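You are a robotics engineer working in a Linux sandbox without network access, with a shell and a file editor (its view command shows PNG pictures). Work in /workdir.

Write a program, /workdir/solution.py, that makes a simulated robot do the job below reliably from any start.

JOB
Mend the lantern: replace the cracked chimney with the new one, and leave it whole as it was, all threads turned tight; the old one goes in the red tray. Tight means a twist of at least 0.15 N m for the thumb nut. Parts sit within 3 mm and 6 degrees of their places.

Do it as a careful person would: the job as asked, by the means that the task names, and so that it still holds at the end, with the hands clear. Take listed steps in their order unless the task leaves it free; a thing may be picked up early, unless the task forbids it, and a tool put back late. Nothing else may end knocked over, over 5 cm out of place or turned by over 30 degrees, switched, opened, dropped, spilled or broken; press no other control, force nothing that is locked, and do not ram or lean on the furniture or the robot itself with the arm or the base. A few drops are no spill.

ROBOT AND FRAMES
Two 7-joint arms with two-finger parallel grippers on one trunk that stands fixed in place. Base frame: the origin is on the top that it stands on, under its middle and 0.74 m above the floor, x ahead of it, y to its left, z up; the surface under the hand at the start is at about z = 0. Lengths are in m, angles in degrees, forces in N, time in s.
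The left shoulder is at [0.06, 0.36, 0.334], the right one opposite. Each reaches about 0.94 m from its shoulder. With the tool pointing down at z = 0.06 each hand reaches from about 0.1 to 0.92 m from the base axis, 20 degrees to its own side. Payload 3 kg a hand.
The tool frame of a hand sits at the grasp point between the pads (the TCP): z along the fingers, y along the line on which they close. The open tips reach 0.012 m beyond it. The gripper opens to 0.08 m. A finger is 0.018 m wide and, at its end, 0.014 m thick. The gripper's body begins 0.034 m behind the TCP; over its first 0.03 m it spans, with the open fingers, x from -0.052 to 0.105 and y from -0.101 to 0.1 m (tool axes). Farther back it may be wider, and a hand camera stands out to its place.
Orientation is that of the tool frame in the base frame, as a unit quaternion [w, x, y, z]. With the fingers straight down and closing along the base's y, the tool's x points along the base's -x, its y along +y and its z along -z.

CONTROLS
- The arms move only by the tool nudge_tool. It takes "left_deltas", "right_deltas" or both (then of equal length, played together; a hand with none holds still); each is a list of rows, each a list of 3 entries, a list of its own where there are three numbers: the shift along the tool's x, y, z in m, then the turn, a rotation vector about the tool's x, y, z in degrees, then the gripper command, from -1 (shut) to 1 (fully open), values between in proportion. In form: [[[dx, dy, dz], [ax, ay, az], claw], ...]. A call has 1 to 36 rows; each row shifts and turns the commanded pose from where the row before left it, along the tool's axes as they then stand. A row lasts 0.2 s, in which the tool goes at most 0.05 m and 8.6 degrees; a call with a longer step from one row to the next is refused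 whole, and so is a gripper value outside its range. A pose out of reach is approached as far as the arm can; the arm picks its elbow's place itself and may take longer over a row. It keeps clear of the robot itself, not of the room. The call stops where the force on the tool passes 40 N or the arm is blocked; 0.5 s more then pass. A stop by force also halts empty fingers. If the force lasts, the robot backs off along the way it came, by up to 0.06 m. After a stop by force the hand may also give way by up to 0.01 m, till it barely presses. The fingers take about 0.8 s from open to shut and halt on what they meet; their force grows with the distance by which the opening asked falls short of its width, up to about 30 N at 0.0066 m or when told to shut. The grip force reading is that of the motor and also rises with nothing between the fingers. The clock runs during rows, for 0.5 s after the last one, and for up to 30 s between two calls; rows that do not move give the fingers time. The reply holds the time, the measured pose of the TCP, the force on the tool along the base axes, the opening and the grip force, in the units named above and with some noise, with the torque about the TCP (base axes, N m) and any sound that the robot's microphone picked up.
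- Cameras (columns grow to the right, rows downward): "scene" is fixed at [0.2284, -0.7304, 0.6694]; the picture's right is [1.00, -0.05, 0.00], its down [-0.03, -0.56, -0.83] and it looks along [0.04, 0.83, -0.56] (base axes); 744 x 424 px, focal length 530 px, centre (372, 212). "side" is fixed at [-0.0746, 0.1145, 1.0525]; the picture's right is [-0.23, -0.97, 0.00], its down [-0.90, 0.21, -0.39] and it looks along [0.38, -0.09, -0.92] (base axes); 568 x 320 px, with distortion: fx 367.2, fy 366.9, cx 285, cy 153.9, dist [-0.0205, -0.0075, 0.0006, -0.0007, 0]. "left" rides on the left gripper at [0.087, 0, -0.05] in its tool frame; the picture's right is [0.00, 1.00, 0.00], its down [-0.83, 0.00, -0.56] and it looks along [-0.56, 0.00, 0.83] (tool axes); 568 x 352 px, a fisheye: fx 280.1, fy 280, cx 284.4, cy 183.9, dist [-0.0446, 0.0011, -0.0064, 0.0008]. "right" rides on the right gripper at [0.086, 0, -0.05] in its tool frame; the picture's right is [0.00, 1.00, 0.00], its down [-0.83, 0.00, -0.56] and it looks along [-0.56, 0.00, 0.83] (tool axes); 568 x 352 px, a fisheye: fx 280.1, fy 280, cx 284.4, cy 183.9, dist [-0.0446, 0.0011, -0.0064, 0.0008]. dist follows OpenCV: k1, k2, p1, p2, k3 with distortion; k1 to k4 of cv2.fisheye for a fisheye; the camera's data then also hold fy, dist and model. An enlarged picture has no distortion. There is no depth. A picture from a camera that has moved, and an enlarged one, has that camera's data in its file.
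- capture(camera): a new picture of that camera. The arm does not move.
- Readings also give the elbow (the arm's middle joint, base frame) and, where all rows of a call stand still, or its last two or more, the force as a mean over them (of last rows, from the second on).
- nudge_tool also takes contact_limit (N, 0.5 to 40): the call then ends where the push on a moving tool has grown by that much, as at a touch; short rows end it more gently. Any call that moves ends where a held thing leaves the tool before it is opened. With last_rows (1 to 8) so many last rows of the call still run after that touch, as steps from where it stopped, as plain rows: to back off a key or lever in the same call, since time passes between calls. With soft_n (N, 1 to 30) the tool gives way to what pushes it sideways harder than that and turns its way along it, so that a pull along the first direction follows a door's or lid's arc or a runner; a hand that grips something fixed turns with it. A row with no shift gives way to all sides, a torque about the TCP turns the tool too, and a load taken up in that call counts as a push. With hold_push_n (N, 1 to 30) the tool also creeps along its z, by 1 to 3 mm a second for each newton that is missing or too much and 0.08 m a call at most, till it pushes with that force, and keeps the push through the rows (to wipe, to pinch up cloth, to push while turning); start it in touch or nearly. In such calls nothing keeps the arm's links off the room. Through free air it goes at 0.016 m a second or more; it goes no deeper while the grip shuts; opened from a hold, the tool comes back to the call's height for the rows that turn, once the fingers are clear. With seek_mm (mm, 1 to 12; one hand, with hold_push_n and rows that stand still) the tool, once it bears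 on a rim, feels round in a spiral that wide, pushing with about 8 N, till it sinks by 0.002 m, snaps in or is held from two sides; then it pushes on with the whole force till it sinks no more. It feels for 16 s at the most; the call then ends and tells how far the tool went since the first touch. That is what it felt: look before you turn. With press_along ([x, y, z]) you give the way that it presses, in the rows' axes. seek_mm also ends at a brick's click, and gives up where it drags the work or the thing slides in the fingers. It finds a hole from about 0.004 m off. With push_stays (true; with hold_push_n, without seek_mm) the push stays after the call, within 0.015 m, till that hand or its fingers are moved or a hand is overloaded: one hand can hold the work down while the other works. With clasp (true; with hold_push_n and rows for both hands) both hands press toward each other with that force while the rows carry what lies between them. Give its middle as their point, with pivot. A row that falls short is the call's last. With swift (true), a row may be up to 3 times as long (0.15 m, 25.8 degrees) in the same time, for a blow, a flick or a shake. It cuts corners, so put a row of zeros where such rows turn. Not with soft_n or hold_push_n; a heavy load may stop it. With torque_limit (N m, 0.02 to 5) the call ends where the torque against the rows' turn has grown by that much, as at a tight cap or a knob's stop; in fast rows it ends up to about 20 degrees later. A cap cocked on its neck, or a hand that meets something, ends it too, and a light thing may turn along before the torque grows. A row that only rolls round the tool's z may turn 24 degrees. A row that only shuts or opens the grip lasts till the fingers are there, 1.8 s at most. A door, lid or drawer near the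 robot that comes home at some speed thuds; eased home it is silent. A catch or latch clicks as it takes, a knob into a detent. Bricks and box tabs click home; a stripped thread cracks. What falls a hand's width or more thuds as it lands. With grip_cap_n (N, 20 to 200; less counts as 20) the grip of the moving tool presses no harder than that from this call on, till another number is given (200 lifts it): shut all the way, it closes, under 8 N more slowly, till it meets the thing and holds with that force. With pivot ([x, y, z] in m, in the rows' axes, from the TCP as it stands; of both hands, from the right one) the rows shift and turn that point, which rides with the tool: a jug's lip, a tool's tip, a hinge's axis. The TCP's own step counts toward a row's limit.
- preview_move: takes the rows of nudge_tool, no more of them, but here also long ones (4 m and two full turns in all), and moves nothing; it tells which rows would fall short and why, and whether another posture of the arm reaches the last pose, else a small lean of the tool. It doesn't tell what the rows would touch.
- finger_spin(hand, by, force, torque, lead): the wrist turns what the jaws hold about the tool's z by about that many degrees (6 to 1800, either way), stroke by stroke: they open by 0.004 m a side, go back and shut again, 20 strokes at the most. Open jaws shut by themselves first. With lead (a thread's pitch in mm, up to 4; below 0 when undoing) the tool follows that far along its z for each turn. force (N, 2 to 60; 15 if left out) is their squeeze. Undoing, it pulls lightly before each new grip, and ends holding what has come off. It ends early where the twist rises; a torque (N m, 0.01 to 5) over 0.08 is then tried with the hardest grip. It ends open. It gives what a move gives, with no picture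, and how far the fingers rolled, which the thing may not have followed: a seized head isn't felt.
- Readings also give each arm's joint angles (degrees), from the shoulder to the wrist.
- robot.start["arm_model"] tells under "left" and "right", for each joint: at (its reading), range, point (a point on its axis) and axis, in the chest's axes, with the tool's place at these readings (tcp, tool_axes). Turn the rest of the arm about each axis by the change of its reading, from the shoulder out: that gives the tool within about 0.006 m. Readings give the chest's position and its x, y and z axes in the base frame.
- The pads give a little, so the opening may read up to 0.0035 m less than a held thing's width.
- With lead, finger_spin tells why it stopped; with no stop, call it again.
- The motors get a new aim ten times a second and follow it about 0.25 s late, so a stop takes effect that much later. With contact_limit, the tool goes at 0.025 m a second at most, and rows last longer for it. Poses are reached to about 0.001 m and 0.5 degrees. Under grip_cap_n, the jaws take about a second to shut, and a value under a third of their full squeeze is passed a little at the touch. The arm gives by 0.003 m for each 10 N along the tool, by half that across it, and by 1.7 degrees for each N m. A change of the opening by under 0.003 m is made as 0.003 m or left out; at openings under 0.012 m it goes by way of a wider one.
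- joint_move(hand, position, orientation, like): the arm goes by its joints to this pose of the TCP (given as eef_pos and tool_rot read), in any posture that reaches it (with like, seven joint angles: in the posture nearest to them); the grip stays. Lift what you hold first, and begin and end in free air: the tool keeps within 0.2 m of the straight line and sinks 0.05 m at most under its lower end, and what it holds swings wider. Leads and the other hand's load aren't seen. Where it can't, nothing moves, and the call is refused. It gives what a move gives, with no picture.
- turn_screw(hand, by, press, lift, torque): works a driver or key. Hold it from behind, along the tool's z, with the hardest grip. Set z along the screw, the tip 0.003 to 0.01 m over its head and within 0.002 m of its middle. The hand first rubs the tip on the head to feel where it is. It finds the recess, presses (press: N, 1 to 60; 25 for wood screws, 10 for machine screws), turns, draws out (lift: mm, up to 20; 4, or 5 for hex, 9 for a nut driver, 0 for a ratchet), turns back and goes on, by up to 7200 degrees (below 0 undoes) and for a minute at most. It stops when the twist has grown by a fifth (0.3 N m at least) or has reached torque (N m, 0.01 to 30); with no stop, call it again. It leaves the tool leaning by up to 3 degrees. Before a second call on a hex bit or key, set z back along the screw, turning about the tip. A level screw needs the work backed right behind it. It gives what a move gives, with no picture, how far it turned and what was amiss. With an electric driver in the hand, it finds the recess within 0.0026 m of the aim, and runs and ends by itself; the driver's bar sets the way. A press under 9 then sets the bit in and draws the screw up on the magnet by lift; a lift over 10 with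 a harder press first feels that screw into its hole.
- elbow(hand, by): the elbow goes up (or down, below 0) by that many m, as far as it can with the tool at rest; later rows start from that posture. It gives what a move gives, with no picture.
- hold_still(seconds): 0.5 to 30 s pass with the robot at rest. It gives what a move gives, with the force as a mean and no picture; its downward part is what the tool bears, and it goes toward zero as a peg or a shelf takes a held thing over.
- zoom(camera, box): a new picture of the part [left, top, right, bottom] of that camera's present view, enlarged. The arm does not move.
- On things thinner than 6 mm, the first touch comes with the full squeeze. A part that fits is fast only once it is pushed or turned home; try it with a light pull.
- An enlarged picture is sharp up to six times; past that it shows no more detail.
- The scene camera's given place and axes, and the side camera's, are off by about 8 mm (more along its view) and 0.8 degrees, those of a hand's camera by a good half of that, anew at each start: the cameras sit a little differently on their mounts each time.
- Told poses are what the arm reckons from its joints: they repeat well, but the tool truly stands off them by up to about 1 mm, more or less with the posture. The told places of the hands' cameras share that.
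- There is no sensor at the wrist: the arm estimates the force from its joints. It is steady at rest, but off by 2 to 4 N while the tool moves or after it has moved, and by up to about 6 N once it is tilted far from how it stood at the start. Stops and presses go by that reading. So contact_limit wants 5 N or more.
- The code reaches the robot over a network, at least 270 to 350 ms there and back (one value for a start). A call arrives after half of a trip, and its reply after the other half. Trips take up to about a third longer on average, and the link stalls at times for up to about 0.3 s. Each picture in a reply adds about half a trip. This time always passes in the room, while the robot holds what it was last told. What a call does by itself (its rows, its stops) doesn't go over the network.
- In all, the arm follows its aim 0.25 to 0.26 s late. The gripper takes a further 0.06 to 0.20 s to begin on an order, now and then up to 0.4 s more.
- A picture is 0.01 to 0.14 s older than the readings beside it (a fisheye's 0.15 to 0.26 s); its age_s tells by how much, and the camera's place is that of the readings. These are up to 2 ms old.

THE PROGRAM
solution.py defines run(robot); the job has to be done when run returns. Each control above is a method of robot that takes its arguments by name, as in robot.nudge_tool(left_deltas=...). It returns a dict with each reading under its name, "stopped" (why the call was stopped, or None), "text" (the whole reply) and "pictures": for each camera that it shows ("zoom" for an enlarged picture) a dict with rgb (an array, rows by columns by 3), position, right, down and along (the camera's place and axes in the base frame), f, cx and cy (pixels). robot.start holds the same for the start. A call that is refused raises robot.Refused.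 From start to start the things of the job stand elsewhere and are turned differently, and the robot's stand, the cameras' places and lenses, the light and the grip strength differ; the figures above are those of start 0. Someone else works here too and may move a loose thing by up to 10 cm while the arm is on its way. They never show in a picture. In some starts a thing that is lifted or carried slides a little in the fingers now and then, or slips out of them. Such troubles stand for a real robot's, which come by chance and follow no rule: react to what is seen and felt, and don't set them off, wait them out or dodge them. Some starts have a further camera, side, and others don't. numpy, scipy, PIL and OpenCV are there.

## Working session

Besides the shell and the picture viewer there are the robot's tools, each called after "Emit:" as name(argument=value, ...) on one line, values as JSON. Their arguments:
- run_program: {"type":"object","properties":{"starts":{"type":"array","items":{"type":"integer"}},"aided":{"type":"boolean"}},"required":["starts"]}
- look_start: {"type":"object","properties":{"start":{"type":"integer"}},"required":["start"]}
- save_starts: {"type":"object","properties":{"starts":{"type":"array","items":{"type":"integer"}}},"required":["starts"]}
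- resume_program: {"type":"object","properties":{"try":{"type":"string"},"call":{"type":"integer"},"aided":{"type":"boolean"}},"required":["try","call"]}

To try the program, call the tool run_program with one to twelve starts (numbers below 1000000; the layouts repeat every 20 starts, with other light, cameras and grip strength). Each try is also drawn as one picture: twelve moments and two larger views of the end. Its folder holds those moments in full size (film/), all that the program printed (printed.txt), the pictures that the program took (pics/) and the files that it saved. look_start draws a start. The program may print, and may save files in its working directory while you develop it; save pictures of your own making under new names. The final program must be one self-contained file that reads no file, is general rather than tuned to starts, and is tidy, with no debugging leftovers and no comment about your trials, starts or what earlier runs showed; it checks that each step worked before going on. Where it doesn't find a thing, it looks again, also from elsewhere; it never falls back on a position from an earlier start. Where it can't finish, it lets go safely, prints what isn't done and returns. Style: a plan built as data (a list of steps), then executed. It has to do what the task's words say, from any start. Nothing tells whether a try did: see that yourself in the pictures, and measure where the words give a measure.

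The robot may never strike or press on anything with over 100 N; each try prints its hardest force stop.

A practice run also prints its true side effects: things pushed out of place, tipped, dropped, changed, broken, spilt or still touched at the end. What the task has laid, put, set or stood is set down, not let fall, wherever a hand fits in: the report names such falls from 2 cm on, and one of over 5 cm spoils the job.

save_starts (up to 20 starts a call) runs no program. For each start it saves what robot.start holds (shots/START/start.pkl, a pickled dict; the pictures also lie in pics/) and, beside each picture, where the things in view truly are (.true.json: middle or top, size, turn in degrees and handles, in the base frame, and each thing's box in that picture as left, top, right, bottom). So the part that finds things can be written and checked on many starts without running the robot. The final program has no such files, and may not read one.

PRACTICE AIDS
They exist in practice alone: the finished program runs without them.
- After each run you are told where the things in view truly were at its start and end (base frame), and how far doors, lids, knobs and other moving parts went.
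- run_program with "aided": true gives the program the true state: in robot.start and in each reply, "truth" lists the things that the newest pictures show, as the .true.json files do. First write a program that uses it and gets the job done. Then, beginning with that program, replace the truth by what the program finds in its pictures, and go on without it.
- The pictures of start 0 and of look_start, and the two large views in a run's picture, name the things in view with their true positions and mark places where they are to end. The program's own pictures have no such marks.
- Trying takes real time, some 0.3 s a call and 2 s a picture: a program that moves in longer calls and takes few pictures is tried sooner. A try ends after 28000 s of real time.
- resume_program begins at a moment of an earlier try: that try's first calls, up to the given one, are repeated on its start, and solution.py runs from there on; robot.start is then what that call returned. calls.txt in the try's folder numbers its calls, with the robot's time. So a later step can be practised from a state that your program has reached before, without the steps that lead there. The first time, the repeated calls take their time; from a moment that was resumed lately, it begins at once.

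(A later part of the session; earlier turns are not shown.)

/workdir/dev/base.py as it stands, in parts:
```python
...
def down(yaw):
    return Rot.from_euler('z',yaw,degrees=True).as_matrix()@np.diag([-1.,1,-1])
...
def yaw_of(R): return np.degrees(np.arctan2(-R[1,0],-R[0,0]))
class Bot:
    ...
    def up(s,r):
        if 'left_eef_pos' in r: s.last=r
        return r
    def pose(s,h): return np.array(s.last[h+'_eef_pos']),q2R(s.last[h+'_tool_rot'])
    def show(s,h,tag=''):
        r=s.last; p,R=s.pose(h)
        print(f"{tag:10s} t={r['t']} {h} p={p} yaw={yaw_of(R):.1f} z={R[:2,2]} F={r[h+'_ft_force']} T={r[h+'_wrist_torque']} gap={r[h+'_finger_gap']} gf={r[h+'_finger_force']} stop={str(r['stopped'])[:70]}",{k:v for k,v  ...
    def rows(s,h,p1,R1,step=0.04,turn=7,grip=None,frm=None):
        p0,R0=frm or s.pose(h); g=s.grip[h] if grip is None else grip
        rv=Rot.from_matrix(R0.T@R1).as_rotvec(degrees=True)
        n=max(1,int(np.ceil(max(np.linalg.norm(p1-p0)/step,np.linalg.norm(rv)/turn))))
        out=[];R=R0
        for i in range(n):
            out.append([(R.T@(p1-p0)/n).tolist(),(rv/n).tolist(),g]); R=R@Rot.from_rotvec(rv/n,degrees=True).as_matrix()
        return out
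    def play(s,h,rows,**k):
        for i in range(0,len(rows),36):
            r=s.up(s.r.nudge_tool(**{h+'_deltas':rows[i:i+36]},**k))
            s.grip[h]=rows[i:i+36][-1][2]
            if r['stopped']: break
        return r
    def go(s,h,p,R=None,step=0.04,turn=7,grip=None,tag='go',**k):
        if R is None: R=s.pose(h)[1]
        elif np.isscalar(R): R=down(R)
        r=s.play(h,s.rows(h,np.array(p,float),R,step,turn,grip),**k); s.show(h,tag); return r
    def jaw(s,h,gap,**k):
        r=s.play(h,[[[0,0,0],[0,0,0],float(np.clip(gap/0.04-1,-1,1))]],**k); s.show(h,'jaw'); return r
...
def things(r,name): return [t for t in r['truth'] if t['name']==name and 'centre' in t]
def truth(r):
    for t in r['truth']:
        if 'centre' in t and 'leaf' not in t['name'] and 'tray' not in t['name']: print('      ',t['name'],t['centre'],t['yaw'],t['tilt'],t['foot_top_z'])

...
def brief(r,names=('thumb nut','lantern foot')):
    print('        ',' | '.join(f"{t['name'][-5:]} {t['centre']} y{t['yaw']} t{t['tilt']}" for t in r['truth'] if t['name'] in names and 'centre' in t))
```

```bash
cd /workdir; cut -c1-400 runs/007_start4/printed.txt | sed 's/right p=//; s/stop=None//' | head -14
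```

```text
go         t=1.7 left p=[0.3996 0.45   0.4007] yaw=-0.1 z=[ 0.002 -0.002] F=[-0.4, -0.8, 0.4] T=[0.03, -0.11, 0.13] gap=0.0801 gf=0.1  
go         t=5.5 [0.3356 0.087  0.3001] yaw=15.9 z=[ 0.0023 -0.0017] F=[-0.4, 0.2, 0.2] T=[0.11, -0.2, -0.15] gap=0.0343 gf=0.0  
+7.5       t=8.8 [0.3356 0.087  0.3004] yaw=106.3 z=[ 0.0004 -0.0028] F=[-1.0, 0.4, 0.4] T=[0.06, -0.19, -0.4] gap=0.0343 gf=0.1  
still      t=10.6 [0.3357 0.087  0.3004] yaw=106.0 z=[ 0.0016 -0.0012] F=[-1.0, 0.3, 0.3] T=[0.08, -0.2, -0.4] gap=0.0343 gf=0.1  
-7.5       t=14.6 [0.3356 0.0869 0.3   ] yaw=15.7 z=[ 0.0023 -0.0017] F=[-0.4, 0.8, 0.4] T=[0.24, 0.08, -0.31] gap=0.0343 gf=0.1  
+7.5       t=17.8 [0.3352 0.0869 0.2998] yaw=106.1 z=[-0.0016  0.0012] F=[-0.3, 1.5, 0.4] T=[-0.29, -0.09, -0.32] gap=0.0343 gf=0.1  
still      t=19.6 [0.3353 0.0869 0.2998] yaw=105.8 z=[-0.0028 -0.0004] F=[-0.3, 1.6, 0.3] T=[-0.29, -0.09, -0.31] gap=0.0343 gf=0.0  
-7.5       t=22.8 [0.3352 0.0869 0.3   ] yaw=15.6 z=[0.004  0.0005] F=[-1.8, 1.9, 0.6] T=[-0.13, -0.17, -0.21] gap=0.0343 gf=0.1  
+22.5      t=24.5 [0.3352 0.0868 0.3006] yaw=106.3 z=[-0.004 -0.002] F=[0.0, 1.5, 0.7] T=[-0.11, 0.08, -0.11] gap=0.0343 gf=0.0  
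still      t=26.3 [0.3354 0.0868 0.3006] yaw=105.8 z=[-0.0028 -0.0004] F=[0.2, 1.3, 1.0] T=[-0.1, 0.11, -0.09] gap=0.0343 gf=0.0  
-22.5      t=27.9 [0.3354 0.0868 0.3005] yaw=15.4 z=[0.0037 0.0025] F=[-0.6, 0.6, 0.6] T=[0.03, -0.07, -0.14] gap=0.0343 gf=0.1  
+22.5      t=29.5 [0.3354 0.0868 0.3   ] yaw=106.3 z=[0.0028 0.0004] F=[0.4, 1.0, 2.0] T=[0.22, -0.12, -0.18] gap=0.0343 gf=0.0  
still      t=31.4 [0.3353 0.0868 0.3   ] yaw=105.8 z=[ 0.0044 -0.0008] F=[0.7, 1.1, 1.7] T=[0.26, -0.08, -0.21] gap=0.0343 gf=0.0  
-22.5      t=33.0 [0.3352 0.0868 0.2997] yaw=15.4 z=[-0.002  -0.0003] F=[-2.2, 0.7, 1.6] T=[-0.18, -0.26, -0.29] gap=0.0343 gf=0.1  
```

```bash
cd /workdir; python3 - <<'E'
s=open('dev/base.py').read()
s=s.replace("s.n=0\n","s.n=0; s.cmd={h:s.pose(h) for h in('left','right')}\n",1)
s=s.replace("p0,R0=frm or s.pose(h);","p0,R0=frm or s.cmd[h];")
s=s.replace("""            if r['stopped']: break
""","""            p,R=s.cmd[h]
            for d,a,_ in rows[i:i+36]: p=p+R@np.array(d); R=R@Rot.from_rotvec(a,degrees=True).as_matrix()
            s.cmd[h]=(p,R)
            if r['stopped'] or 'hold_push_n' in k or 'soft_n' in k:
                pm,Rm=s.pose(h); s.cmd[h]=(np.array([p[0],p[1],pm[2]]) if 'soft_n' not in k and 'seek_mm' not in k else pm,down(yaw_of(Rm)) if abs(yaw_of(Rm)-yaw_of(R))>1 else R)
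            if r['stopped']: break
""")
s=s.replace("if R is None: R=s.pose(h)[1]","if R is None: R=s.cmd[h][1]")
s=s.replace("    def jaw(","""    def spin(s,h,**k):
        r=s.up(s.r.finger_spin(hand=h,**k)); p,R=s.pose(h); s.cmd[h]=(p,down(yaw_of(R))); s.grip[h]=r[h+'_finger_gap']/0.04-1; s.show(h,f'spin {k}'); return r
    def jaw(""")
open('dev/base.py','w').write(s)
E
cat > dev/e1.py <<'E'
def run(robot):
    b=Bot(robot); h='right'
    L=np.array(things(robot.start,'lantern foot')[0]['centre']); yaw=things(robot.start,'lantern foot')[0]['yaw']
    ax=np.array([np.cos(np.radians(yaw)),np.sin(np.radians(yaw)),0]); print(yaw)
    N=L-0.056*ax; psi=(yaw+180+180)%360-180
    b.go('left',[0.4,0.45,0.40],0)
    b.go(h,[N[0],N[1],0.33],psi-45,grip=-0.15)
    b.go(h,[N[0],N[1],0.19],psi-45,step=0.02)
    z=0.161
    b.go(h,[N[0],N[1],z],psi-45,step=0.005)
    r=b.spin(h,by=-45,lead=-1); brief(r); print(r['text'])
    b.go(h,[N[0],N[1],z],psi-45,tag='back')
    r=b.spin(h,by=-90,lead=-1); brief(r)
    b.go(h,[N[0],N[1],z],psi-45,tag='back')
    r=b.spin(h,by=-90); brief(r)
    b.go(h,[N[0],N[1],z],psi,tag='back')
    r=b.spin(h,by=-180,lead=-1); brief(r)
    truth(b.last)
E
cat dev/base.py dev/e1.py > solution.py
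```

```text
(no output)
```

Emit:
run_program(starts=[4], aided=true)

```text
start 4: the program ran to its end; ended at 105 s after 11 calls; force stops 0; side effects: lant nut0 is still touched; picture: runs/008_start4/film.png
truly, at the start (base frame, m): lantern foot middle [0.308, 0.038, 0.077], turned -119.0 degrees; new chimney middle [0.308, -0.207, 0.067], turned -92.0 degrees; lantern hood middle [0.308, 0.038, 0.179], turned -119.0 degrees; thumb nut middle [0.335, 0.087, 0.153], turned -119.0 degrees; thumb nut middle [0.281, -0.011, 0.153], turned -119.0 degrees; cracked chimney middle [0.308, 0.038, 0.08], turned -119.0 degrees; red tray top [0.277, 0.324, 0.005], turned -85.0 degrees; lantern leaflet middle [0.529, 0.047, 0.133], turned -82.0 degrees
truly, at the end (base frame, m): lantern foot middle [0.334, 0.03, 0.077], turned -114.0 degrees; new chimney middle [0.308, -0.207, 0.067], turned -92.0 degrees; lantern hood middle [0.335, 0.029, 0.179], turned -115.0 degrees; thumb nut middle [0.357, 0.081, 0.154], turned -53.0 degrees; thumb nut middle [0.311, -0.021, 0.153], turned -114.0 degrees; cracked chimney middle [0.335, 0.03, 0.08], turned -114.0 degrees; red tray top [0.277, 0.324, 0.005], turned -85.0 degrees; lantern leaflet middle [0.529, 0.047, 0.133], turned -82.0 degrees; red tray middle [0.277, 0.324, 0.015], turned -85.0 degrees; spares tray middle [0.279, -0.176, 0.006], turned -92.0 degrees; blender plug middle [0.683, 0.77, 0.28], turned -90.0 degrees; breakfast plate middle [0.295, 0.83, 0.196], turned 0.0 degrees; blender middle [0.54, 0.85, 0.26], turned -90.0 degrees
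_eef_pos: [0.3353, 0.087, 0.161]
right_tool_rot: [0.0, -0.501, 0.866, 0.001]
right_ft_force: [-1.4, 1.4, 1.1]
right_mean force: [-1.46, 1.41, 1.2]
right_wrist_torque: [-0.13, -0.23, -0.17]
right_finger_gap: 0.0356
right_finger_force: 0.1
right_joint angles: [25.3, 13.4, 32.6, 132.1, -11.8, 37.1, 6.6]
right_elbow: [0.168, -0.26, 0.6248]
chest position: [-0.0001, -0.0001, 0.3339]
chest axes: [[1.0, 0.0, 0.0], [0.0, 1.0, 0.0], [0.0, 0.0, 1.0]]
fingers rolled: -45.0
strokes: 2
back       t=26.4 right p=[0.3353 0.0874 0.1611] yaw=15.9 z=[-0.0003  0.002 ] F=[0.8, 0.6, -0.8] T=[-0.1, 0.23, -0.14] gap=0.0356 gf=0.1 stop=None 
spin {'by': -90, 'lead': -1} t=34.4 right p=[0.3352 0.087  0.1611] yaw=105.5 z=[ 0. -0.] F=[-0.1, 0.6, -0.1] T=[0.05, -0.08, -0.22] gap=0.0374 gf=0.1 stop=None {'fingers rolled': -90.0, 'strokes': 2}
          foot [0.308, 0.038, 0.077] y-119.0 t0 | b nut [0.335, 0.087, 0.153] y16.0 t0 | b nut [0.281, -0.011, 0.153] y-119.0 t0
back       t=37.9 right p=[0.3353 0.087  0.1613] yaw=16.3 z=[-0.0003  0.002 ] F=[-0.7, 1.7, 1.5] T=[0.03, -0.24, -0.36] gap=0.0374 gf=0.0 stop=None 
spin {'by': -90} t=46.0 right p=[0.3352 0.087  0.1615] yaw=106.3 z=[-0.0028 -0.0004] F=[-0.1, 1.5, 0.4] T=[-0.08, 0.0, -0.14] gap=0.0374 gf=0.0 stop=None {'fingers rolled': -90.0, 'strokes': 2}
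          foot [0.308, 0.038, 0.077] y-119.0 t0 | b nut [0.335, 0.087, 0.154] y106.0 t0 | b nut [0.281, -0.011, 0.153] y-119.0 t0
back       t=48.2 right p=[0.335  0.0871 0.1609] yaw=60.8 z=[-0.0027  0.0007] F=[-1.0, 1.0, 1.4] T=[0.1, -0.34, -0.15] gap=0.0374 gf=0.0 stop=None 
spin {'by': -180, 'lead': -1} t=105.0 right p=[0.3349 0.0909 0.1639] yaw=120.3 z=[0.0149 0.0099] F=[-0.1, 1.6, -0.6] T=[0.11, -0.28, -0.31] gap=0.0 gf=24.5 stop=the grip shut on nothing {'fingers rolled': -63.0, 'strokes': 3}
          foot [0.334, 0.03, 0.077] y-114.0 t0 | b nut [0.357, 0.081, 0.154] y-53.0 t0 | b nut [0.311, -0.021, 0.153] y-114.0 t0
       lantern foot [0.334, 0.03, 0.077] -114.0 0 [0.0, 0.153]
       new chimney [0.308, -0.207, 0.067] -92.0 0 [0.005, 0.128]
       lantern hood [0.335, 0.029, 0.179] -115.0 0 [0.142, 0.216]
       thumb nut [0.357, 0.081, 0.154] -53.0 0 [0.147, 0.161]
       thumb nut [0.311, -0.021, 0.153] -114.0 0 [0.146, 0.16]
       cracked chimney [0.335, 0.03, 0.08] -114.0 0 [0.018, 0.141]
       blender plug [0.683, 0.77, 0.28] -90.0 90 [0.26, 0.3]
       breakfast plate [0.295, 0.83, 0.196] 0.0 0 [0.185, 0.207]
       blender [0.54, 0.85, 0.26] -90.0 0 [0.185, 0.335]
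```

```bash
cd /workdir; cat > dev/e1.py <<'E'
def run(robot):
    b=Bot(robot); h='right'
    L=np.array(things(robot.start,'lantern foot')[0]['centre']); yaw=things(robot.start,'lantern foot')[0]['yaw']
    ax=np.array([np.cos(np.radians(yaw)),np.sin(np.radians(yaw)),0]); print(yaw)
    N=L-0.056*ax; psi=(yaw+180+180)%360-180
    b.go('left',[0.4,0.45,0.40],0)
    b.go(h,[N[0],N[1],0.33],psi-45,grip=-0.2)
    b.go(h,[N[0],N[1],0.19],psi-45,step=0.02)
    z=0.161; Z=[0,0,0]; O=-0.25; C=-1
    b.go(h,[N[0],N[1],z],psi-45,step=0.005)
    for i in range(32):
        b.play(h,[[Z,Z,C]]+[[[0,0,-0.00025/5],[0,0,-18],C]]*5); b.show(h,f'stroke {i+1}'); brief(b.last)
        if b.last[h+'_finger_gap']<0.02: break
        b.play(h,[[Z,Z,O]]+[[Z,[0,0,22.5],O]]*4+[[Z,Z,O]]); brief(b.last,('thumb nut',))
    truth(b.last)
E
cat dev/base.py dev/e1.py > solution.py
```

```text
(no output)
```

Emit:
run_program(starts=[4], aided=true)

```text
start 4: the program ran to its end; ended at 164 s after 68 calls; force stops 0; side effects: none; picture: runs/009_start4/film.png
truly, at the start (base frame, m): lantern foot middle [0.308, 0.038, 0.077], turned -119.0 degrees; new chimney middle [0.308, -0.207, 0.067], turned -92.0 degrees; lantern hood middle [0.308, 0.038, 0.179], turned -119.0 degrees; thumb nut middle [0.335, 0.087, 0.153], turned -119.0 degrees; thumb nut middle [0.281, -0.011, 0.153], turned -119.0 degrees; cracked chimney middle [0.308, 0.038, 0.08], turned -119.0 degrees; red tray top [0.277, 0.324, 0.005], turned -85.0 degrees; lantern leaflet middle [0.529, 0.047, 0.133], turned -82.0 degrees
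truly, at the end (base frame, m): lantern foot middle [0.309, 0.039, 0.077], turned -119.0 degrees; new chimney middle [0.308, -0.207, 0.067], turned -92.0 degrees; lantern hood middle [0.309, 0.039, 0.179], turned -119.0 degrees; thumb nut middle [0.336, 0.088, 0.159], turned -116.0 degrees; thumb nut middle [0.282, -0.011, 0.153], turned -119.0 degrees; cracked chimney middle [0.309, 0.039, 0.08], turned -119.0 degrees; red tray top [0.277, 0.324, 0.005], turned -85.0 degrees; lantern leaflet middle [0.529, 0.047, 0.133], turned -82.0 degrees; red tray middle [0.277, 0.324, 0.015], turned -85.0 degrees; spares tray middle [0.279, -0.176, 0.006], turned -92.0 degrees; blender plug middle [0.683, 0.77, 0.28], turned -90.0 degrees; breakfast plate middle [0.295, 0.83, 0.196], turned 0.0 degrees; blender middle [0.54, 0.85, 0.26], turned -90.0 degrees
b nut [0.335, 0.088, 0.159] y154.0 t0 | b nut [0.282, -0.011, 0.153] y-119.0 t0
stroke 28  t=143.8 right p=[0.3358 0.0871 0.1746] yaw=106.1 z=[ 0.0044 -0.0008] F=[0.7, 0.1, 1.0] T=[0.22, -0.12, -0.41] gap=0.0226 gf=32.1 stop=None 
          foot [0.309, 0.039, 0.077] y-119.0 t0 | b nut [0.335, 0.088, 0.16] y-116.0 t0 | b nut [0.282, -0.011, 0.153] y-119.0 t0
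         b nut [0.335, 0.088, 0.159] y-116.0 t0 | b nut [0.282, -0.011, 0.153] y-119.0 t0
stroke 29  t=148.2 right p=[0.3358 0.087  0.175 ] yaw=106.0 z=[ 0.0016 -0.0012] F=[0.7, 0.0, 0.7] T=[0.12, 0.06, 0.02] gap=0.0221 gf=32.1 stop=None 
          foot [0.309, 0.039, 0.077] y-119.0 t0 | b nut [0.335, 0.088, 0.159] y-27.0 t0 | b nut [0.282, -0.011, 0.153] y-119.0 t0
         b nut [0.335, 0.088, 0.159] y-27.0 t0 | b nut [0.282, -0.011, 0.153] y-119.0 t0
stroke 30  t=152.7 right p=[0.3357 0.0869 0.1761] yaw=105.9 z=[ 0.0032 -0.0024] F=[-0.3, 1.0, 0.9] T=[0.1, -0.16, -0.23] gap=0.0221 gf=32.1 stop=None 
          foot [0.309, 0.039, 0.077] y-119.0 t0 | b nut [0.335, 0.088, 0.16] y63.0 t0 | b nut [0.282, -0.011, 0.153] y-119.0 t0
         b nut [0.335, 0.088, 0.159] y63.0 t0 | b nut [0.282, -0.011, 0.153] y-119.0 t0
stroke 31  t=157.3 right p=[0.3358 0.0868 0.1764] yaw=106.0 z=[ 0.0004 -0.0028] F=[1.4, 1.0, -0.2] T=[-0.06, -0.37, -0.13] gap=0.0221 gf=31.5 stop=None 
          foot [0.309, 0.039, 0.077] y-119.0 t0 | b nut [0.335, 0.088, 0.16] y153.0 t1 | b nut [0.282, -0.011, 0.153] y-119.0 t0
         b nut [0.336, 0.088, 0.159] y153.0 t0 | b nut [0.282, -0.011, 0.153] y-119.0 t0
stroke 32  t=162.0 right p=[0.3357 0.0865 0.1768] yaw=106.3 z=[ 0.0048 -0.0036] F=[2.6, 0.3, 0.7] T=[0.06, -0.11, -0.37] gap=0.0221 gf=31.6 stop=None 
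          foot [0.309, 0.039, 0.077] y-119.0 t0 | b nut [0.335, 0.088, 0.16] y-116.0 t0 | b nut [0.282, -0.011, 0.153] y-119.0 t0
         b nut [0.336, 0.088, 0.159] y-116.0 t0 | b nut [0.282, -0.011, 0.153] y-119.0 t0
       lantern foot [0.309, 0.039, 0.077] -119.0 0 [0.0, 0.153]
       new chimney [0.308, -0.207, 0.067] -92.0 0 [0.005, 0.128]
       lantern hood [0.309, 0.039, 0.179] -119.0 0 [0.142, 0.216]
       thumb nut [0.336, 0.088, 0.159] -116.0 0 [0.152, 0.166]
       thumb nut [0.282, -0.011, 0.153] -119.0 0 [0.146, 0.16]
       cracked chimney [0.309, 0.039, 0.08] -119.0 0 [0.018, 0.141]
       blender plug [0.683, 0.77, 0.28] -90.0 90 [0.26, 0.3]
       breakfast plate [0.295, 0.83, 0.196] 0.0 0 [0.185, 0.207]
       blender [0.54, 0.85, 0.26] -90.0 0 [0.185, 0.335]
```

```bash
cd /workdir; cut -c1-200 runs/009_start4/printed.txt | sed 's/right p=//; s/stop=None//; s/| b nut .0.2[0-9]*, .*//; s/z=\[[^]]*\]//; s/   */ /g' | sed -n '6,200p' | paste - - - | cut -c1-260
```

```text
stroke 1 t=12.3 [0.3351 0.0876 0.1611] yaw=106.3 F=[-3.3, 3.0, 0.9] T=[0.07, -0.11, -0.27] gap=0.0226 gf=32.4 	 foot [0.308, 0.038, 0.077] y-119.0 t0 | b nut [0.335, 0.087, 0.153] y-29.0 t0 	 b nut [0.335, 0.087, 0.153] y-28.0 t0 
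stroke 2 t=18.5 [0.3352 0.0873 0.1614] yaw=105.8 F=[-0.5, 1.2, 0.4] T=[-0.27, -0.14, -0.28] gap=0.0226 gf=31.9 	 foot [0.308, 0.038, 0.077] y-119.0 t0 | b nut [0.335, 0.087, 0.153] y62.0 t0 	 b nut [0.335, 0.087, 0.153] y62.0 t0 
stroke 3 t=23.7 [0.3355 0.0866 0.1632] yaw=105.8 F=[-1.2, 0.7, -0.7] T=[-0.19, -0.09, -0.33] gap=0.0226 gf=32.1 	 foot [0.308, 0.038, 0.077] y-119.0 t0 | b nut [0.335, 0.087, 0.154] y152.0 t0 	 b nut [0.335, 0.087, 0.154] y152.0 t0 
stroke 4 t=29.1 [0.3357 0.0869 0.1622] yaw=105.8 F=[0.1, 0.8, 0.1] T=[0.11, 0.0, -0.14] gap=0.0226 gf=32.2 	 foot [0.308, 0.038, 0.077] y-119.0 t0 | b nut [0.335, 0.087, 0.154] y-118.0 t0 	 b nut [0.335, 0.087, 0.154] y-118.0 t0 
stroke 5 t=34.5 [0.3354 0.0873 0.163 ] yaw=106.0 F=[-0.2, 0.5, 1.0] T=[0.22, 0.18, -0.38] gap=0.0226 gf=31.7 	 foot [0.308, 0.038, 0.077] y-119.0 t0 | b nut [0.335, 0.087, 0.154] y-28.0 t0 	 b nut [0.335, 0.087, 0.154] y-29.0 t0 
stroke 6 t=39.0 [0.3357 0.0868 0.164 ] yaw=106.2 F=[-0.1, 0.2, -0.2] T=[-0.06, -0.07, -0.17] gap=0.0226 gf=32.1 	 foot [0.308, 0.038, 0.077] y-119.0 t0 | b nut [0.335, 0.087, 0.154] y62.0 t0 	 b nut [0.335, 0.087, 0.154] y62.0 t0 
stroke 7 t=44.2 [0.3357 0.0868 0.1637] yaw=106.0 F=[3.6, 2.3, -2.6] T=[-0.1, -0.06, -0.34] gap=0.0226 gf=32.2 	 foot [0.308, 0.038, 0.077] y-119.0 t0 | b nut [0.335, 0.088, 0.155] y152.0 t0 	 b nut [0.335, 0.088, 0.155] y152.0 t0 
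stroke 8 t=49.8 [0.3356 0.0867 0.1647] yaw=105.8 F=[0.8, -0.1, 0.6] T=[0.0, 0.04, -0.36] gap=0.0226 gf=32.3 	 foot [0.308, 0.038, 0.077] y-119.0 t0 | b nut [0.335, 0.088, 0.155] y-118.0 t0 	 b nut [0.335, 0.088, 0.155] y-118.0 t0 
stroke 9 t=54.2 [0.3356 0.0873 0.1654] yaw=106.0 F=[0.7, 1.1, 2.0] T=[-0.04, -0.02, -0.27] gap=0.0226 gf=32.2 	 foot [0.308, 0.038, 0.077] y-119.0 t0 | b nut [0.335, 0.088, 0.155] y-28.0 t0 	 b nut [0.335, 0.088, 0.155] y-28.0 t0 
stroke 10 t=59.5 [0.3357 0.087 0.1652] yaw=105.9 F=[0.1, 1.1, -4.5] T=[-0.09, -0.18, -0.19] gap=0.0226 gf=31.6 	 foot [0.308, 0.038, 0.077] y-119.0 t0 | b nut [0.335, 0.088, 0.156] y61.0 t0 	 b nut [0.335, 0.088, 0.155] y61.0 t0 
stroke 11 t=64.7 [0.3357 0.0871 0.1662] yaw=105.8 F=[-0.1, 0.2, -0.6] T=[0.06, -0.19, -0.19] gap=0.0226 gf=31.8 	 foot [0.308, 0.038, 0.077] y-119.0 t0 | b nut [0.335, 0.088, 0.156] y151.0 t0 	 b nut [0.335, 0.088, 0.156] y151.0 t0 
stroke 12 t=69.3 [0.3357 0.0869 0.1662] yaw=105.8 F=[0.6, 1.5, 0.5] T=[-0.12, -0.12, -0.32] gap=0.0226 gf=32.4 	 foot [0.308, 0.038, 0.077] y-119.0 t0 | b nut [0.335, 0.088, 0.156] y-119.0 t0 	 b nut [0.335, 0.088, 0.156] y-119.0 t0 
stroke 13 t=73.8 [0.3357 0.0866 0.1674] yaw=106.1 F=[-0.3, 0.3, 1.6] T=[0.05, -0.31, -0.07] gap=0.0226 gf=31.9 	 foot [0.309, 0.038, 0.077] y-119.0 t0 | b nut [0.335, 0.088, 0.156] y-28.0 t0 	 b nut [0.335, 0.088, 0.156] y-28.0 t0 
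stroke 14 t=78.5 [0.3358 0.0864 0.1674] yaw=106.3 F=[3.1, 1.3, -0.2] T=[-0.16, -0.16, -0.18] gap=0.0226 gf=32.1 	 foot [0.309, 0.038, 0.077] y-119.0 t0 | b nut [0.336, 0.088, 0.157] y62.0 t0 	 b nut [0.336, 0.088, 0.156] y62.0 t0 
stroke 15 t=83.5 [0.3361 0.0868 0.1682] yaw=106.3 F=[2.3, 1.3, 0.4] T=[0.1, -0.04, -0.42] gap=0.0226 gf=32.2 	 foot [0.309, 0.038, 0.077] y-119.0 t0 | b nut [0.336, 0.088, 0.157] y152.0 t0 	 b nut [0.336, 0.088, 0.157] y152.0 t0 
stroke 16 t=88.1 [0.3359 0.0866 0.1688] yaw=106.1 F=[1.9, -2.2, 1.2] T=[0.02, 0.1, -0.17] gap=0.0226 gf=31.7 	 foot [0.309, 0.038, 0.077] y-119.0 t0 | b nut [0.336, 0.088, 0.157] y-118.0 t0 	 b nut [0.336, 0.088, 0.157] y-117.0 t0 
stroke 17 t=93.2 [0.3359 0.0865 0.1691] yaw=106.4 F=[2.6, 1.1, -0.4] T=[-0.01, -0.09, -0.35] gap=0.0226 gf=31.9 	 foot [0.309, 0.038, 0.077] y-119.0 t0 | b nut [0.336, 0.088, 0.157] y-27.0 t0 	 b nut [0.336, 0.088, 0.157] y-27.0 t0 
stroke 18 t=98.2 [0.3358 0.0867 0.1694] yaw=106.1 F=[2.6, 0.8, 0.8] T=[0.12, -0.03, -0.13] gap=0.0226 gf=31.5 	 foot [0.309, 0.039, 0.077] y-119.0 t0 | b nut [0.336, 0.088, 0.158] y63.0 t0 	 b nut [0.336, 0.088, 0.158] y63.0 t0 
stroke 19 t=102.8 [0.3359 0.0868 0.1699] yaw=106.3 F=[2.7, 2.3, 0.7] T=[0.07, -0.04, -0.22] gap=0.0226 gf=32.1 	 foot [0.309, 0.039, 0.077] y-119.0 t0 | b nut [0.336, 0.088, 0.158] y154.0 t0 	 b nut [0.336, 0.088, 0.158] y153.0 t0 
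stroke 20 t=107.3 [0.3358 0.0867 0.1708] yaw=106.3 F=[1.8, -0.1, 0.7] T=[0.12, -0.18, -0.15] gap=0.0226 gf=31.9 	 foot [0.309, 0.039, 0.077] y-119.0 t0 | b nut [0.336, 0.088, 0.158] y-117.0 t0 	 b nut [0.336, 0.088, 0.158] y-117.0 t0 
stroke 21 t=111.8 [0.3362 0.0863 0.171 ] yaw=106.0 F=[1.1, -3.3, 0.7] T=[0.06, -0.22, -0.38] gap=0.0226 gf=31.9 	 foot [0.309, 0.039, 0.077] y-119.0 t0 | b nut [0.336, 0.088, 0.158] y-27.0 t0 	 b nut [0.336, 0.088, 0.158] y-27.0 t0 
stroke 22 t=116.9 [0.336 0.0866 0.1716] yaw=106.4 F=[2.2, 1.6, 0.1] T=[0.06, -0.23, -0.33] gap=0.0226 gf=31.9 	 foot [0.309, 0.039, 0.077] y-119.0 t0 | b nut [0.336, 0.088, 0.159] y63.0 t0 	 b nut [0.336, 0.088, 0.159] y63.0 t0 
stroke 23 t=121.3 [0.3361 0.0864 0.1718] yaw=106.3 F=[3.3, 0.3, 0.9] T=[0.05, 0.06, -0.16] gap=0.0226 gf=31.7 	 foot [0.309, 0.039, 0.077] y-119.0 t0 | b nut [0.336, 0.088, 0.159] y153.0 t0 	 b nut [0.336, 0.088, 0.159] y153.0 t0 
stroke 24 t=125.8 [0.336 0.0866 0.1727] yaw=106.1 F=[3.0, -3.2, 0.0] T=[0.17, -0.05, -0.22] gap=0.0226 gf=32.5 	 foot [0.309, 0.039, 0.077] y-119.0 t0 | b nut [0.336, 0.088, 0.159] y-117.0 t0 	 b nut [0.335, 0.088, 0.159] y-117.0 t0 
stroke 25 t=130.3 [0.3358 0.0869 0.1737] yaw=105.8 F=[1.9, 0.7, 0.9] T=[-0.05, -0.41, -0.21] gap=0.0226 gf=31.8 	 foot [0.309, 0.039, 0.077] y-119.0 t0 | b nut [0.335, 0.088, 0.16] y-27.0 t0 	 b nut [0.336, 0.088, 0.159] y-26.0 t0 
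stroke 26 t=134.8 [0.3358 0.0864 0.1733] yaw=106.1 F=[1.2, 0.7, -1.0] T=[-0.2, -0.24, -0.28] gap=0.0226 gf=31.8 	 foot [0.309, 0.039, 0.077] y-119.0 t0 | b nut [0.335, 0.088, 0.159] y64.0 t0 	 b nut [0.336, 0.088, 0.159] y64.0 t0 
stroke 27 t=139.3 [0.3355 0.0871 0.1743] yaw=105.8 F=[-0.6, 0.1, -0.5] T=[0.04, -0.04, -0.22] gap=0.0226 gf=32.1 	 foot [0.309, 0.039, 0.077] y-119.0 t0 | b nut [0.335, 0.088, 0.159] y154.0 t0 	 b nut [0.335, 0.088, 0.159] y154.0 t0 
stroke 28 t=143.8 [0.3358 0.0871 0.1746] yaw=106.1 F=[0.7, 0.1, 1.0] T=[0.22, -0.12, -0.41] gap=0.0226 gf=32.1 	 foot [0.309, 0.039, 0.077] y-119.0 t0 | b nut [0.335, 0.088, 0.16] y-116.0 t0 	 b nut [0.335, 0.088, 0.159] y-116.0 t0 
stroke 29 t=148.2 [0.3358 0.087 0.175 ] yaw=106.0 F=[0.7, 0.0, 0.7] T=[0.12, 0.06, 0.02] gap=0.0221 gf=32.1 	 foot [0.309, 0.039, 0.077] y-119.0 t0 | b nut [0.335, 0.088, 0.159] y-27.0 t0 	 b nut [0.335, 0.088, 0.159] y-27.0 t0 
stroke 30 t=152.7 [0.3357 0.0869 0.1761] yaw=105.9 F=[-0.3, 1.0, 0.9] T=[0.1, -0.16, -0.23] gap=0.0221 gf=32.1 	 foot [0.309, 0.039, 0.077] y-119.0 t0 | b nut [0.335, 0.088, 0.16] y63.0 t0 	 b nut [0.335, 0.088, 0.159] y63.0 t0 
stroke 31 t=157.3 [0.3358 0.0868 0.1764] yaw=106.0 F=[1.4, 1.0, -0.2] T=[-0.06, -0.37, -0.13] gap=0.0221 gf=31.5 	 foot [0.309, 0.039, 0.077] y-119.0 t0 | b nut [0.335, 0.088, 0.16] y153.0 t1 	 b nut [0.336, 0.088, 0.159] y153.0 t0 
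stroke 32 t=162.0 [0.3357 0.0865 0.1768] yaw=106.3 F=[2.6, 0.3, 0.7] T=[0.06, -0.11, -0.37] gap=0.0221 gf=31.6 	 foot [0.309, 0.039, 0.077] y-119.0 t0 | b nut [0.335, 0.088, 0.16] y-116.0 t0 	 b nut [0.336, 0.088, 0.159] y-116.0 t0 
 lantern foot [0.309, 0.039, 0.077] -119.0 0 [0.0, 0.153]	 new chimney [0.308, -0.207, 0.067] -92.0 0 [0.005, 0.128]	 lantern hood [0.309, 0.039, 0.179] -119.0 0 [0.142, 0.216]
 thumb nut [0.336, 0.088, 0.159] -116.0 0 [0.152, 0.166]	 thumb nut [0.282, -0.011, 0.153] -119.0 0 [0.146, 0.16]	 cracked chimney [0.309, 0.039, 0.08] -119.0 0 [0.018, 0.141]
 blender plug [0.683, 0.77, 0.28] -90.0 90 [0.26, 0.3]	 breakfast plate [0.295, 0.83, 0.196] 0.0 0 [0.185, 0.207]	 blender [0.54, 0.85, 0.26] -90.0 0 [0.185, 0.335]
```

```bash
cd /workdir; python3 - <<'E'
s=open('dev/base.py').read()
old=s[s.index("        out=[];R=R0"):s.index("    def play(")]
new='''        out=[];R=R0;p=p0
        for i in range(1,n+1):
            d=np.round(R.T@(p0+(p1-p0)*i/n-p),4); a=np.round(Rot.from_matrix(R.T@R0@Rot.from_rotvec(rv*i/n,degrees=True).as_matrix()).as_rotvec(degrees=True),1)
            out.append([d.tolist(),a.tolist(),round(g,2)]); p=p+R@d; R=R@Rot.from_rotvec(a,degrees=True).as_matrix()
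        return out
'''
s=s.replace(old,new)
s+='''
def short(b,h,tag=''):
    r=b.last; p,R=b.pose(h)
    print(f"{tag} t={r['t']} p={p} yaw={yaw_of(R):.1f} cmd={yaw_of(b.cmd[h][1]):.1f} F={r[h+'_ft_force']} Tz={r[h+'_wrist_torque'][2]} gap={r[h+'_finger_gap']} gf={r[h+'_finger_force']} {str(r['stopped'] or '')[:60]}",' | '.join(f"{t['name'][-4:]} {t['centre']} y{t['yaw']}"+(f" TILT{t['tilt']}" if t['tilt'] else '') for t in r.get('truth',[]) if t['name'] in ('thumb nut','lantern foot') and 'centre' in t and np.hypot(*(np.array(t['centre'])-p)[:2])<0.08))
'''
open('dev/base.py','w').write(s)
E
cat > dev/e1.py <<'E'
def run(robot):
    b=Bot(robot); h='right'; b.show=lambda *a:0
    L=np.array(things(robot.start,'lantern foot')[0]['centre']); yaw=things(robot.start,'lantern foot')[0]['yaw']
    ax=np.array([np.cos(np.radians(yaw)),np.sin(np.radians(yaw)),0]); print(yaw)
    N=L-0.056*ax; psi=(yaw+180+180)%360-180
    b.go('left',[0.4,0.45,0.40],0)
    b.go(h,[N[0],N[1],0.33],psi+10,grip=-0.2)
    b.go(h,[N[0],N[1],0.19],psi+10,step=0.02)
    z=0.161; Z=[0,0,0]; O=-0.25; C=-1
    b.go(h,[N[0],N[1],z],psi+10,step=0.005)
    b.play(h,[[Z,Z,C]]); short(b,h,'grip')
    for i in range(10):
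        b.play(h,[[Z,[0,0,-0.5 if i<5 else -4],C]]); short(b,h,'undo')
    for i in range(5):
        b.play(h,[[Z,[0,0,3.5],C]]); short(b,h,'do')
    for i in range(22):
        b.play(h,[[Z,[0,0,1 if i<14 else 3],C]]); short(b,h,'do')
    b.play(h,[[Z,Z,O]]); short(b,h,'open')
E
cat dev/base.py dev/e1.py > solution.py
```

```text
(no output)
```

Emit:
run_program(starts=[4], aided=true)

```text
start 4: the program ran to its end; ended at 52 s after 43 calls; force stops 0; side effects: none; picture: runs/010_start4/film.png
truly, at the start (base frame, m): lantern foot middle [0.308, 0.038, 0.077], turned -119.0 degrees; new chimney middle [0.308, -0.207, 0.067], turned -92.0 degrees; lantern hood middle [0.308, 0.038, 0.179], turned -119.0 degrees; thumb nut middle [0.335, 0.087, 0.153], turned -119.0 degrees; thumb nut middle [0.281, -0.011, 0.153], turned -119.0 degrees; cracked chimney middle [0.308, 0.038, 0.08], turned -119.0 degrees; red tray top [0.277, 0.324, 0.005], turned -85.0 degrees; lantern leaflet middle [0.529, 0.047, 0.133], turned -82.0 degrees
truly, at the end (base frame, m): lantern foot middle [0.308, 0.038, 0.077], turned -119.0 degrees; new chimney middle [0.308, -0.207, 0.067], turned -92.0 degrees; lantern hood middle [0.308, 0.038, 0.179], turned -119.0 degrees; thumb nut middle [0.335, 0.087, 0.153], turned -130.0 degrees; thumb nut middle [0.281, -0.011, 0.153], turned -119.0 degrees; cracked chimney middle [0.308, 0.038, 0.08], turned -119.0 degrees; red tray top [0.277, 0.324, 0.005], turned -85.0 degrees; lantern leaflet middle [0.529, 0.047, 0.133], turned -82.0 degrees; red tray middle [0.277, 0.324, 0.015], turned -85.0 degrees; spares tray middle [0.279, -0.176, 0.006], turned -92.0 degrees; blender plug middle [0.683, 0.77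, 0.28], turned -90.0 degrees; breakfast plate middle [0.295, 0.83, 0.196], turned 0.0 degrees; blender middle [0.54, 0.85, 0.26], turned -90.0 degrees
26 gf=31.5  foot [0.308, 0.038, 0.077] y-119.0 |  nut [0.335, 0.087, 0.153] y-126.0
do t=38.0 p=[0.3355 0.087  0.1608] yaw=66.5 cmd=66.0 F=[-0.5, 0.0, 1.4] Tz=-0.05 gap=0.0226 gf=31.8  foot [0.308, 0.038, 0.077] y-119.0 |  nut [0.335, 0.087, 0.153] y-127.0
do t=39.0 p=[0.3355 0.0871 0.1608] yaw=65.6 cmd=65.0 F=[-0.3, 0.8, 1.3] Tz=0.0 gap=0.0229 gf=31.8  foot [0.308, 0.038, 0.077] y-119.0 |  nut [0.335, 0.087, 0.153] y-127.0
do t=40.2 p=[0.3355 0.0871 0.1608] yaw=64.5 cmd=64.0 F=[0.0, 0.9, 0.7] Tz=0.07 gap=0.0229 gf=32.3  foot [0.308, 0.038, 0.077] y-119.0 |  nut [0.335, 0.087, 0.153] y-128.0
do t=41.2 p=[0.3356 0.0871 0.1607] yaw=63.5 cmd=63.0 F=[-0.3, 1.4, 0.9] Tz=0.01 gap=0.0229 gf=31.6  foot [0.308, 0.038, 0.077] y-119.0 |  nut [0.335, 0.087, 0.153] y-129.0
do t=42.3 p=[0.3356 0.0871 0.1607] yaw=62.5 cmd=62.0 F=[-1.1, 2.1, 0.3] Tz=0.06 gap=0.0229 gf=32.3  foot [0.308, 0.038, 0.077] y-119.0 |  nut [0.335, 0.087, 0.153] y-129.0
do t=43.3 p=[0.3356 0.0872 0.1607] yaw=59.4 cmd=59.0 F=[-0.1, 1.0, 1.0] Tz=-0.16 gap=0.0229 gf=32.0  foot [0.308, 0.038, 0.077] y-119.0 |  nut [0.335, 0.087, 0.153] y-129.0
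do t=44.3 p=[0.3356 0.0872 0.1607] yaw=56.3 cmd=56.0 F=[0.1, 1.2, 0.7] Tz=-0.07 gap=0.0231 gf=32.2  foot [0.308, 0.038, 0.077] y-119.0 |  nut [0.335, 0.087, 0.153] y-129.0
do t=45.4 p=[0.3357 0.0872 0.1607] yaw=53.3 cmd=53.0 F=[0.6, 1.5, 2.1] Tz=-0.15 gap=0.0231 gf=31.5  foot [0.308, 0.038, 0.077] y-119.0 |  nut [0.335, 0.087, 0.153] y-130.0
do t=46.4 p=[0.3357 0.0872 0.1607] yaw=50.3 cmd=50.0 F=[-1.3, 1.6, 1.3] Tz=-0.16 gap=0.0231 gf=31.9  foot [0.308, 0.038, 0.077] y-119.0 |  nut [0.335, 0.087, 0.153] y-130.0
do t=47.4 p=[0.3357 0.0872 0.1607] yaw=47.0 cmd=47.0 F=[-1.2, 0.5, 1.0] Tz=-0.36 gap=0.0231 gf=31.8  foot [0.308, 0.038, 0.077] y-119.0 |  nut [0.335, 0.087, 0.153] y-130.0
do t=48.4 p=[0.3357 0.0872 0.1607] yaw=44.3 cmd=44.0 F=[-1.2, 0.6, 1.8] Tz=-0.33 gap=0.0231 gf=32.0  foot [0.308, 0.038, 0.077] y-119.0 |  nut [0.335, 0.087, 0.153] y-130.0
do t=49.5 p=[0.3357 0.0872 0.1607] yaw=41.1 cmd=41.0 F=[-1.6, 0.2, 1.5] Tz=-0.16 gap=0.0229 gf=31.6  foot [0.308, 0.038, 0.077] y-119.0 |  nut [0.335, 0.087, 0.153] y-130.0
do t=50.5 p=[0.3357 0.0872 0.1607] yaw=38.1 cmd=38.0 F=[0.1, -0.4, 0.2] Tz=-0.07 gap=0.0229 gf=32.2  foot [0.308, 0.038, 0.077] y-119.0 |  nut [0.335, 0.087, 0.153] y-130.0
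open t=52.2 p=[0.3357 0.0872 0.1606] yaw=38.0 cmd=38.0 F=[-0.1, -0.1, 0.3] Tz=-0.13 gap=0.0299 gf=0.1  foot [0.308, 0.038, 0.077] y-119.0 |  nut [0.335, 0.087, 0.153] y-130.0
```

```bash
cd /workdir; cut -c1-220 runs/010_start4/printed.txt | head -30
```

```text
-119.0
grip t=11.4 p=[0.3353 0.0867 0.1608] yaw=71.0 cmd=71.0 F=[-2.3, 1.2, 0.5] Tz=-0.2 gap=0.0229 gf=31.7  foot [0.308, 0.038, 0.077] y-119.0 |  nut [0.335, 0.087, 0.153] y-119.0
undo t=12.5 p=[0.3354 0.0868 0.1608] yaw=71.6 cmd=71.5 F=[-3.4, 0.9, 1.0] Tz=-0.29 gap=0.0229 gf=31.8  foot [0.308, 0.038, 0.077] y-119.0 |  nut [0.335, 0.087, 0.153] y-119.0
undo t=13.5 p=[0.3354 0.0869 0.1608] yaw=72.2 cmd=72.0 F=[-3.7, 1.9, 1.0] Tz=-0.32 gap=0.0229 gf=31.5  foot [0.308, 0.038, 0.077] y-119.0 |  nut [0.335, 0.087, 0.153] y-119.0
undo t=14.5 p=[0.3355 0.087  0.1608] yaw=72.8 cmd=72.5 F=[-4.7, 1.8, 0.9] Tz=-0.33 gap=0.0229 gf=32.2  foot [0.308, 0.038, 0.077] y-119.0 |  nut [0.335, 0.087, 0.153] y-119.0
undo t=15.5 p=[0.3355 0.087  0.1608] yaw=72.8 cmd=73.0 F=[-4.7, 1.7, 0.9] Tz=-0.33 gap=0.0229 gf=32.6  foot [0.308, 0.038, 0.077] y-119.0 |  nut [0.335, 0.087, 0.153] y-119.0
undo t=16.6 p=[0.3355 0.0871 0.1608] yaw=73.2 cmd=73.5 F=[-4.8, 2.7, 0.6] Tz=-0.34 gap=0.0229 gf=32.5  foot [0.308, 0.038, 0.077] y-119.0 |  nut [0.335, 0.087, 0.153] y-119.0
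undo t=17.6 p=[0.3355 0.087  0.1608] yaw=77.2 cmd=77.5 F=[-3.6, 1.2, 1.7] Tz=-0.47 gap=0.0229 gf=31.8  foot [0.308, 0.038, 0.077] y-119.0 |  nut [0.335, 0.087, 0.153] y-116.0
undo t=18.6 p=[0.3355 0.087  0.1608] yaw=81.4 cmd=81.5 F=[-3.9, 0.7, 1.7] Tz=-0.43 gap=0.0226 gf=32.2  foot [0.308, 0.038, 0.077] y-119.0 |  nut [0.335, 0.087, 0.153] y-112.0
undo t=19.6 p=[0.3355 0.087  0.1608] yaw=85.2 cmd=85.5 F=[-4.7, 0.1, 1.6] Tz=-0.3 gap=0.0226 gf=31.9  foot [0.308, 0.038, 0.077] y-119.0 |  nut [0.335, 0.087, 0.153] y-108.0
undo t=20.7 p=[0.3355 0.087  0.1608] yaw=89.2 cmd=89.5 F=[-5.6, 1.0, 3.3] Tz=-0.15 gap=0.0226 gf=32.1  foot [0.308, 0.038, 0.077] y-119.0 |  nut [0.335, 0.087, 0.153] y-104.0
undo t=21.7 p=[0.3355 0.087  0.1608] yaw=93.4 cmd=93.5 F=[-5.2, 2.2, 2.4] Tz=-0.29 gap=0.0226 gf=31.8  foot [0.308, 0.038, 0.077] y-119.0 |  nut [0.335, 0.087, 0.153] y-100.0
do t=22.7 p=[0.3355 0.087  0.1608] yaw=90.0 cmd=90.0 F=[-6.0, 1.5, 2.6] Tz=-0.18 gap=0.0226 gf=31.7  foot [0.308, 0.038, 0.077] y-119.0 |  nut [0.335, 0.087, 0.153] y-103.0
do t=23.7 p=[0.3355 0.087  0.1608] yaw=86.6 cmd=86.5 F=[-5.1, 0.7, 1.2] Tz=-0.32 gap=0.0226 gf=32.1  foot [0.308, 0.038, 0.077] y-119.0 |  nut [0.335, 0.087, 0.153] y-107.0
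do t=24.9 p=[0.3355 0.087  0.1608] yaw=83.0 cmd=83.0 F=[-4.1, -0.2, 2.2] Tz=-0.27 gap=0.0226 gf=31.9  foot [0.308, 0.038, 0.077] y-119.0 |  nut [0.335, 0.087, 0.153] y-110.0
do t=25.9 p=[0.3355 0.087  0.1608] yaw=79.6 cmd=79.5 F=[-5.8, 0.0, 2.4] Tz=-0.24 gap=0.0226 gf=31.7  foot [0.308, 0.038, 0.077] y-119.0 |  nut [0.335, 0.087, 0.153] y-114.0
do t=27.0 p=[0.3355 0.087  0.1608] yaw=76.4 cmd=76.0 F=[-4.6, 0.5, 1.3] Tz=-0.18 gap=0.0226 gf=32.5  foot [0.308, 0.038, 0.077] y-119.0 |  nut [0.335, 0.087, 0.153] y-117.0
do t=28.0 p=[0.3355 0.087  0.1608] yaw=75.0 cmd=75.0 F=[-5.3, 0.3, 2.2] Tz=-0.13 gap=0.0226 gf=31.9  foot [0.308, 0.038, 0.077] y-119.0 |  nut [0.335, 0.087, 0.153] y-118.0
do t=29.0 p=[0.3355 0.087  0.1608] yaw=74.3 cmd=74.0 F=[-3.6, 1.4, 2.3] Tz=-0.06 gap=0.0226 gf=32.1  foot [0.308, 0.038, 0.077] y-119.0 |  nut [0.335, 0.087, 0.153] y-119.0
do t=30.8 p=[0.3355 0.087  0.1608] yaw=73.2 cmd=73.0 F=[-0.6, 1.1, 1.9] Tz=-0.18 gap=0.0226 gf=32.2  foot [0.308, 0.038, 0.077] y-119.0 |  nut [0.335, 0.087, 0.153] y-120.0
do t=31.8 p=[0.3355 0.087  0.1608] yaw=72.4 cmd=72.0 F=[0.0, -0.1, 2.5] Tz=-0.11 gap=0.0226 gf=32.0  foot [0.308, 0.038, 0.077] y-119.0 |  nut [0.335, 0.087, 0.153] y-121.0
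do t=32.9 p=[0.3355 0.087  0.1608] yaw=71.4 cmd=71.0 F=[0.5, 0.8, 1.2] Tz=-0.06 gap=0.0226 gf=32.0  foot [0.308, 0.038, 0.077] y-119.0 |  nut [0.335, 0.087, 0.153] y-122.0
do t=33.9 p=[0.3355 0.087  0.1608] yaw=70.2 cmd=70.0 F=[1.5, 0.8, 1.1] Tz=-0.18 gap=0.0226 gf=31.6  foot [0.308, 0.038, 0.077] y-119.0 |  nut [0.335, 0.087, 0.153] y-123.0
do t=34.9 p=[0.3355 0.087  0.1608] yaw=69.5 cmd=69.0 F=[1.2, 0.9, 0.9] Tz=-0.01 gap=0.0226 gf=32.2  foot [0.308, 0.038, 0.077] y-119.0 |  nut [0.335, 0.087, 0.153] y-124.0
do t=35.9 p=[0.3355 0.087  0.1608] yaw=68.2 cmd=68.0 F=[0.4, 0.0, 0.7] Tz=-0.03 gap=0.0226 gf=32.0  foot [0.308, 0.038, 0.077] y-119.0 |  nut [0.335, 0.087, 0.153] y-125.0
do t=37.0 p=[0.3355 0.087  0.1608] yaw=67.6 cmd=67.0 F=[0.0, -0.7, 0.8] Tz=-0.06 gap=0.0226 gf=31.5  foot [0.308, 0.038, 0.077] y-119.0 |  nut [0.335, 0.087, 0.153] y-126.0
do t=38.0 p=[0.3355 0.087  0.1608] yaw=66.5 cmd=66.0 F=[-0.5, 0.0, 1.4] Tz=-0.05 gap=0.0226 gf=31.8  foot [0.308, 0.038, 0.077] y-119.0 |  nut [0.335, 0.087, 0.153] y-127.0
do t=39.0 p=[0.3355 0.0871 0.1608] yaw=65.6 cmd=65.0 F=[-0.3, 0.8, 1.3] Tz=0.0 gap=0.0229 gf=31.8  foot [0.308, 0.038, 0.077] y-119.0 |  nut [0.335, 0.087, 0.153] y-127.0
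do t=40.2 p=[0.3355 0.0871 0.1608] yaw=64.5 cmd=64.0 F=[0.0, 0.9, 0.7] Tz=0.07 gap=0.0229 gf=32.3  foot [0.308, 0.038, 0.077] y-119.0 |  nut [0.335, 0.087, 0.153] y-128.0
do t=41.2 p=[0.3356 0.0871 0.1607] yaw=63.5 cmd=63.0 F=[-0.3, 1.4, 0.9] Tz=0.01 gap=0.0229 gf=31.6  foot [0.308, 0.038, 0.077] y-119.0 |  nut [0.335, 0.087, 0.153] y-129.0
```

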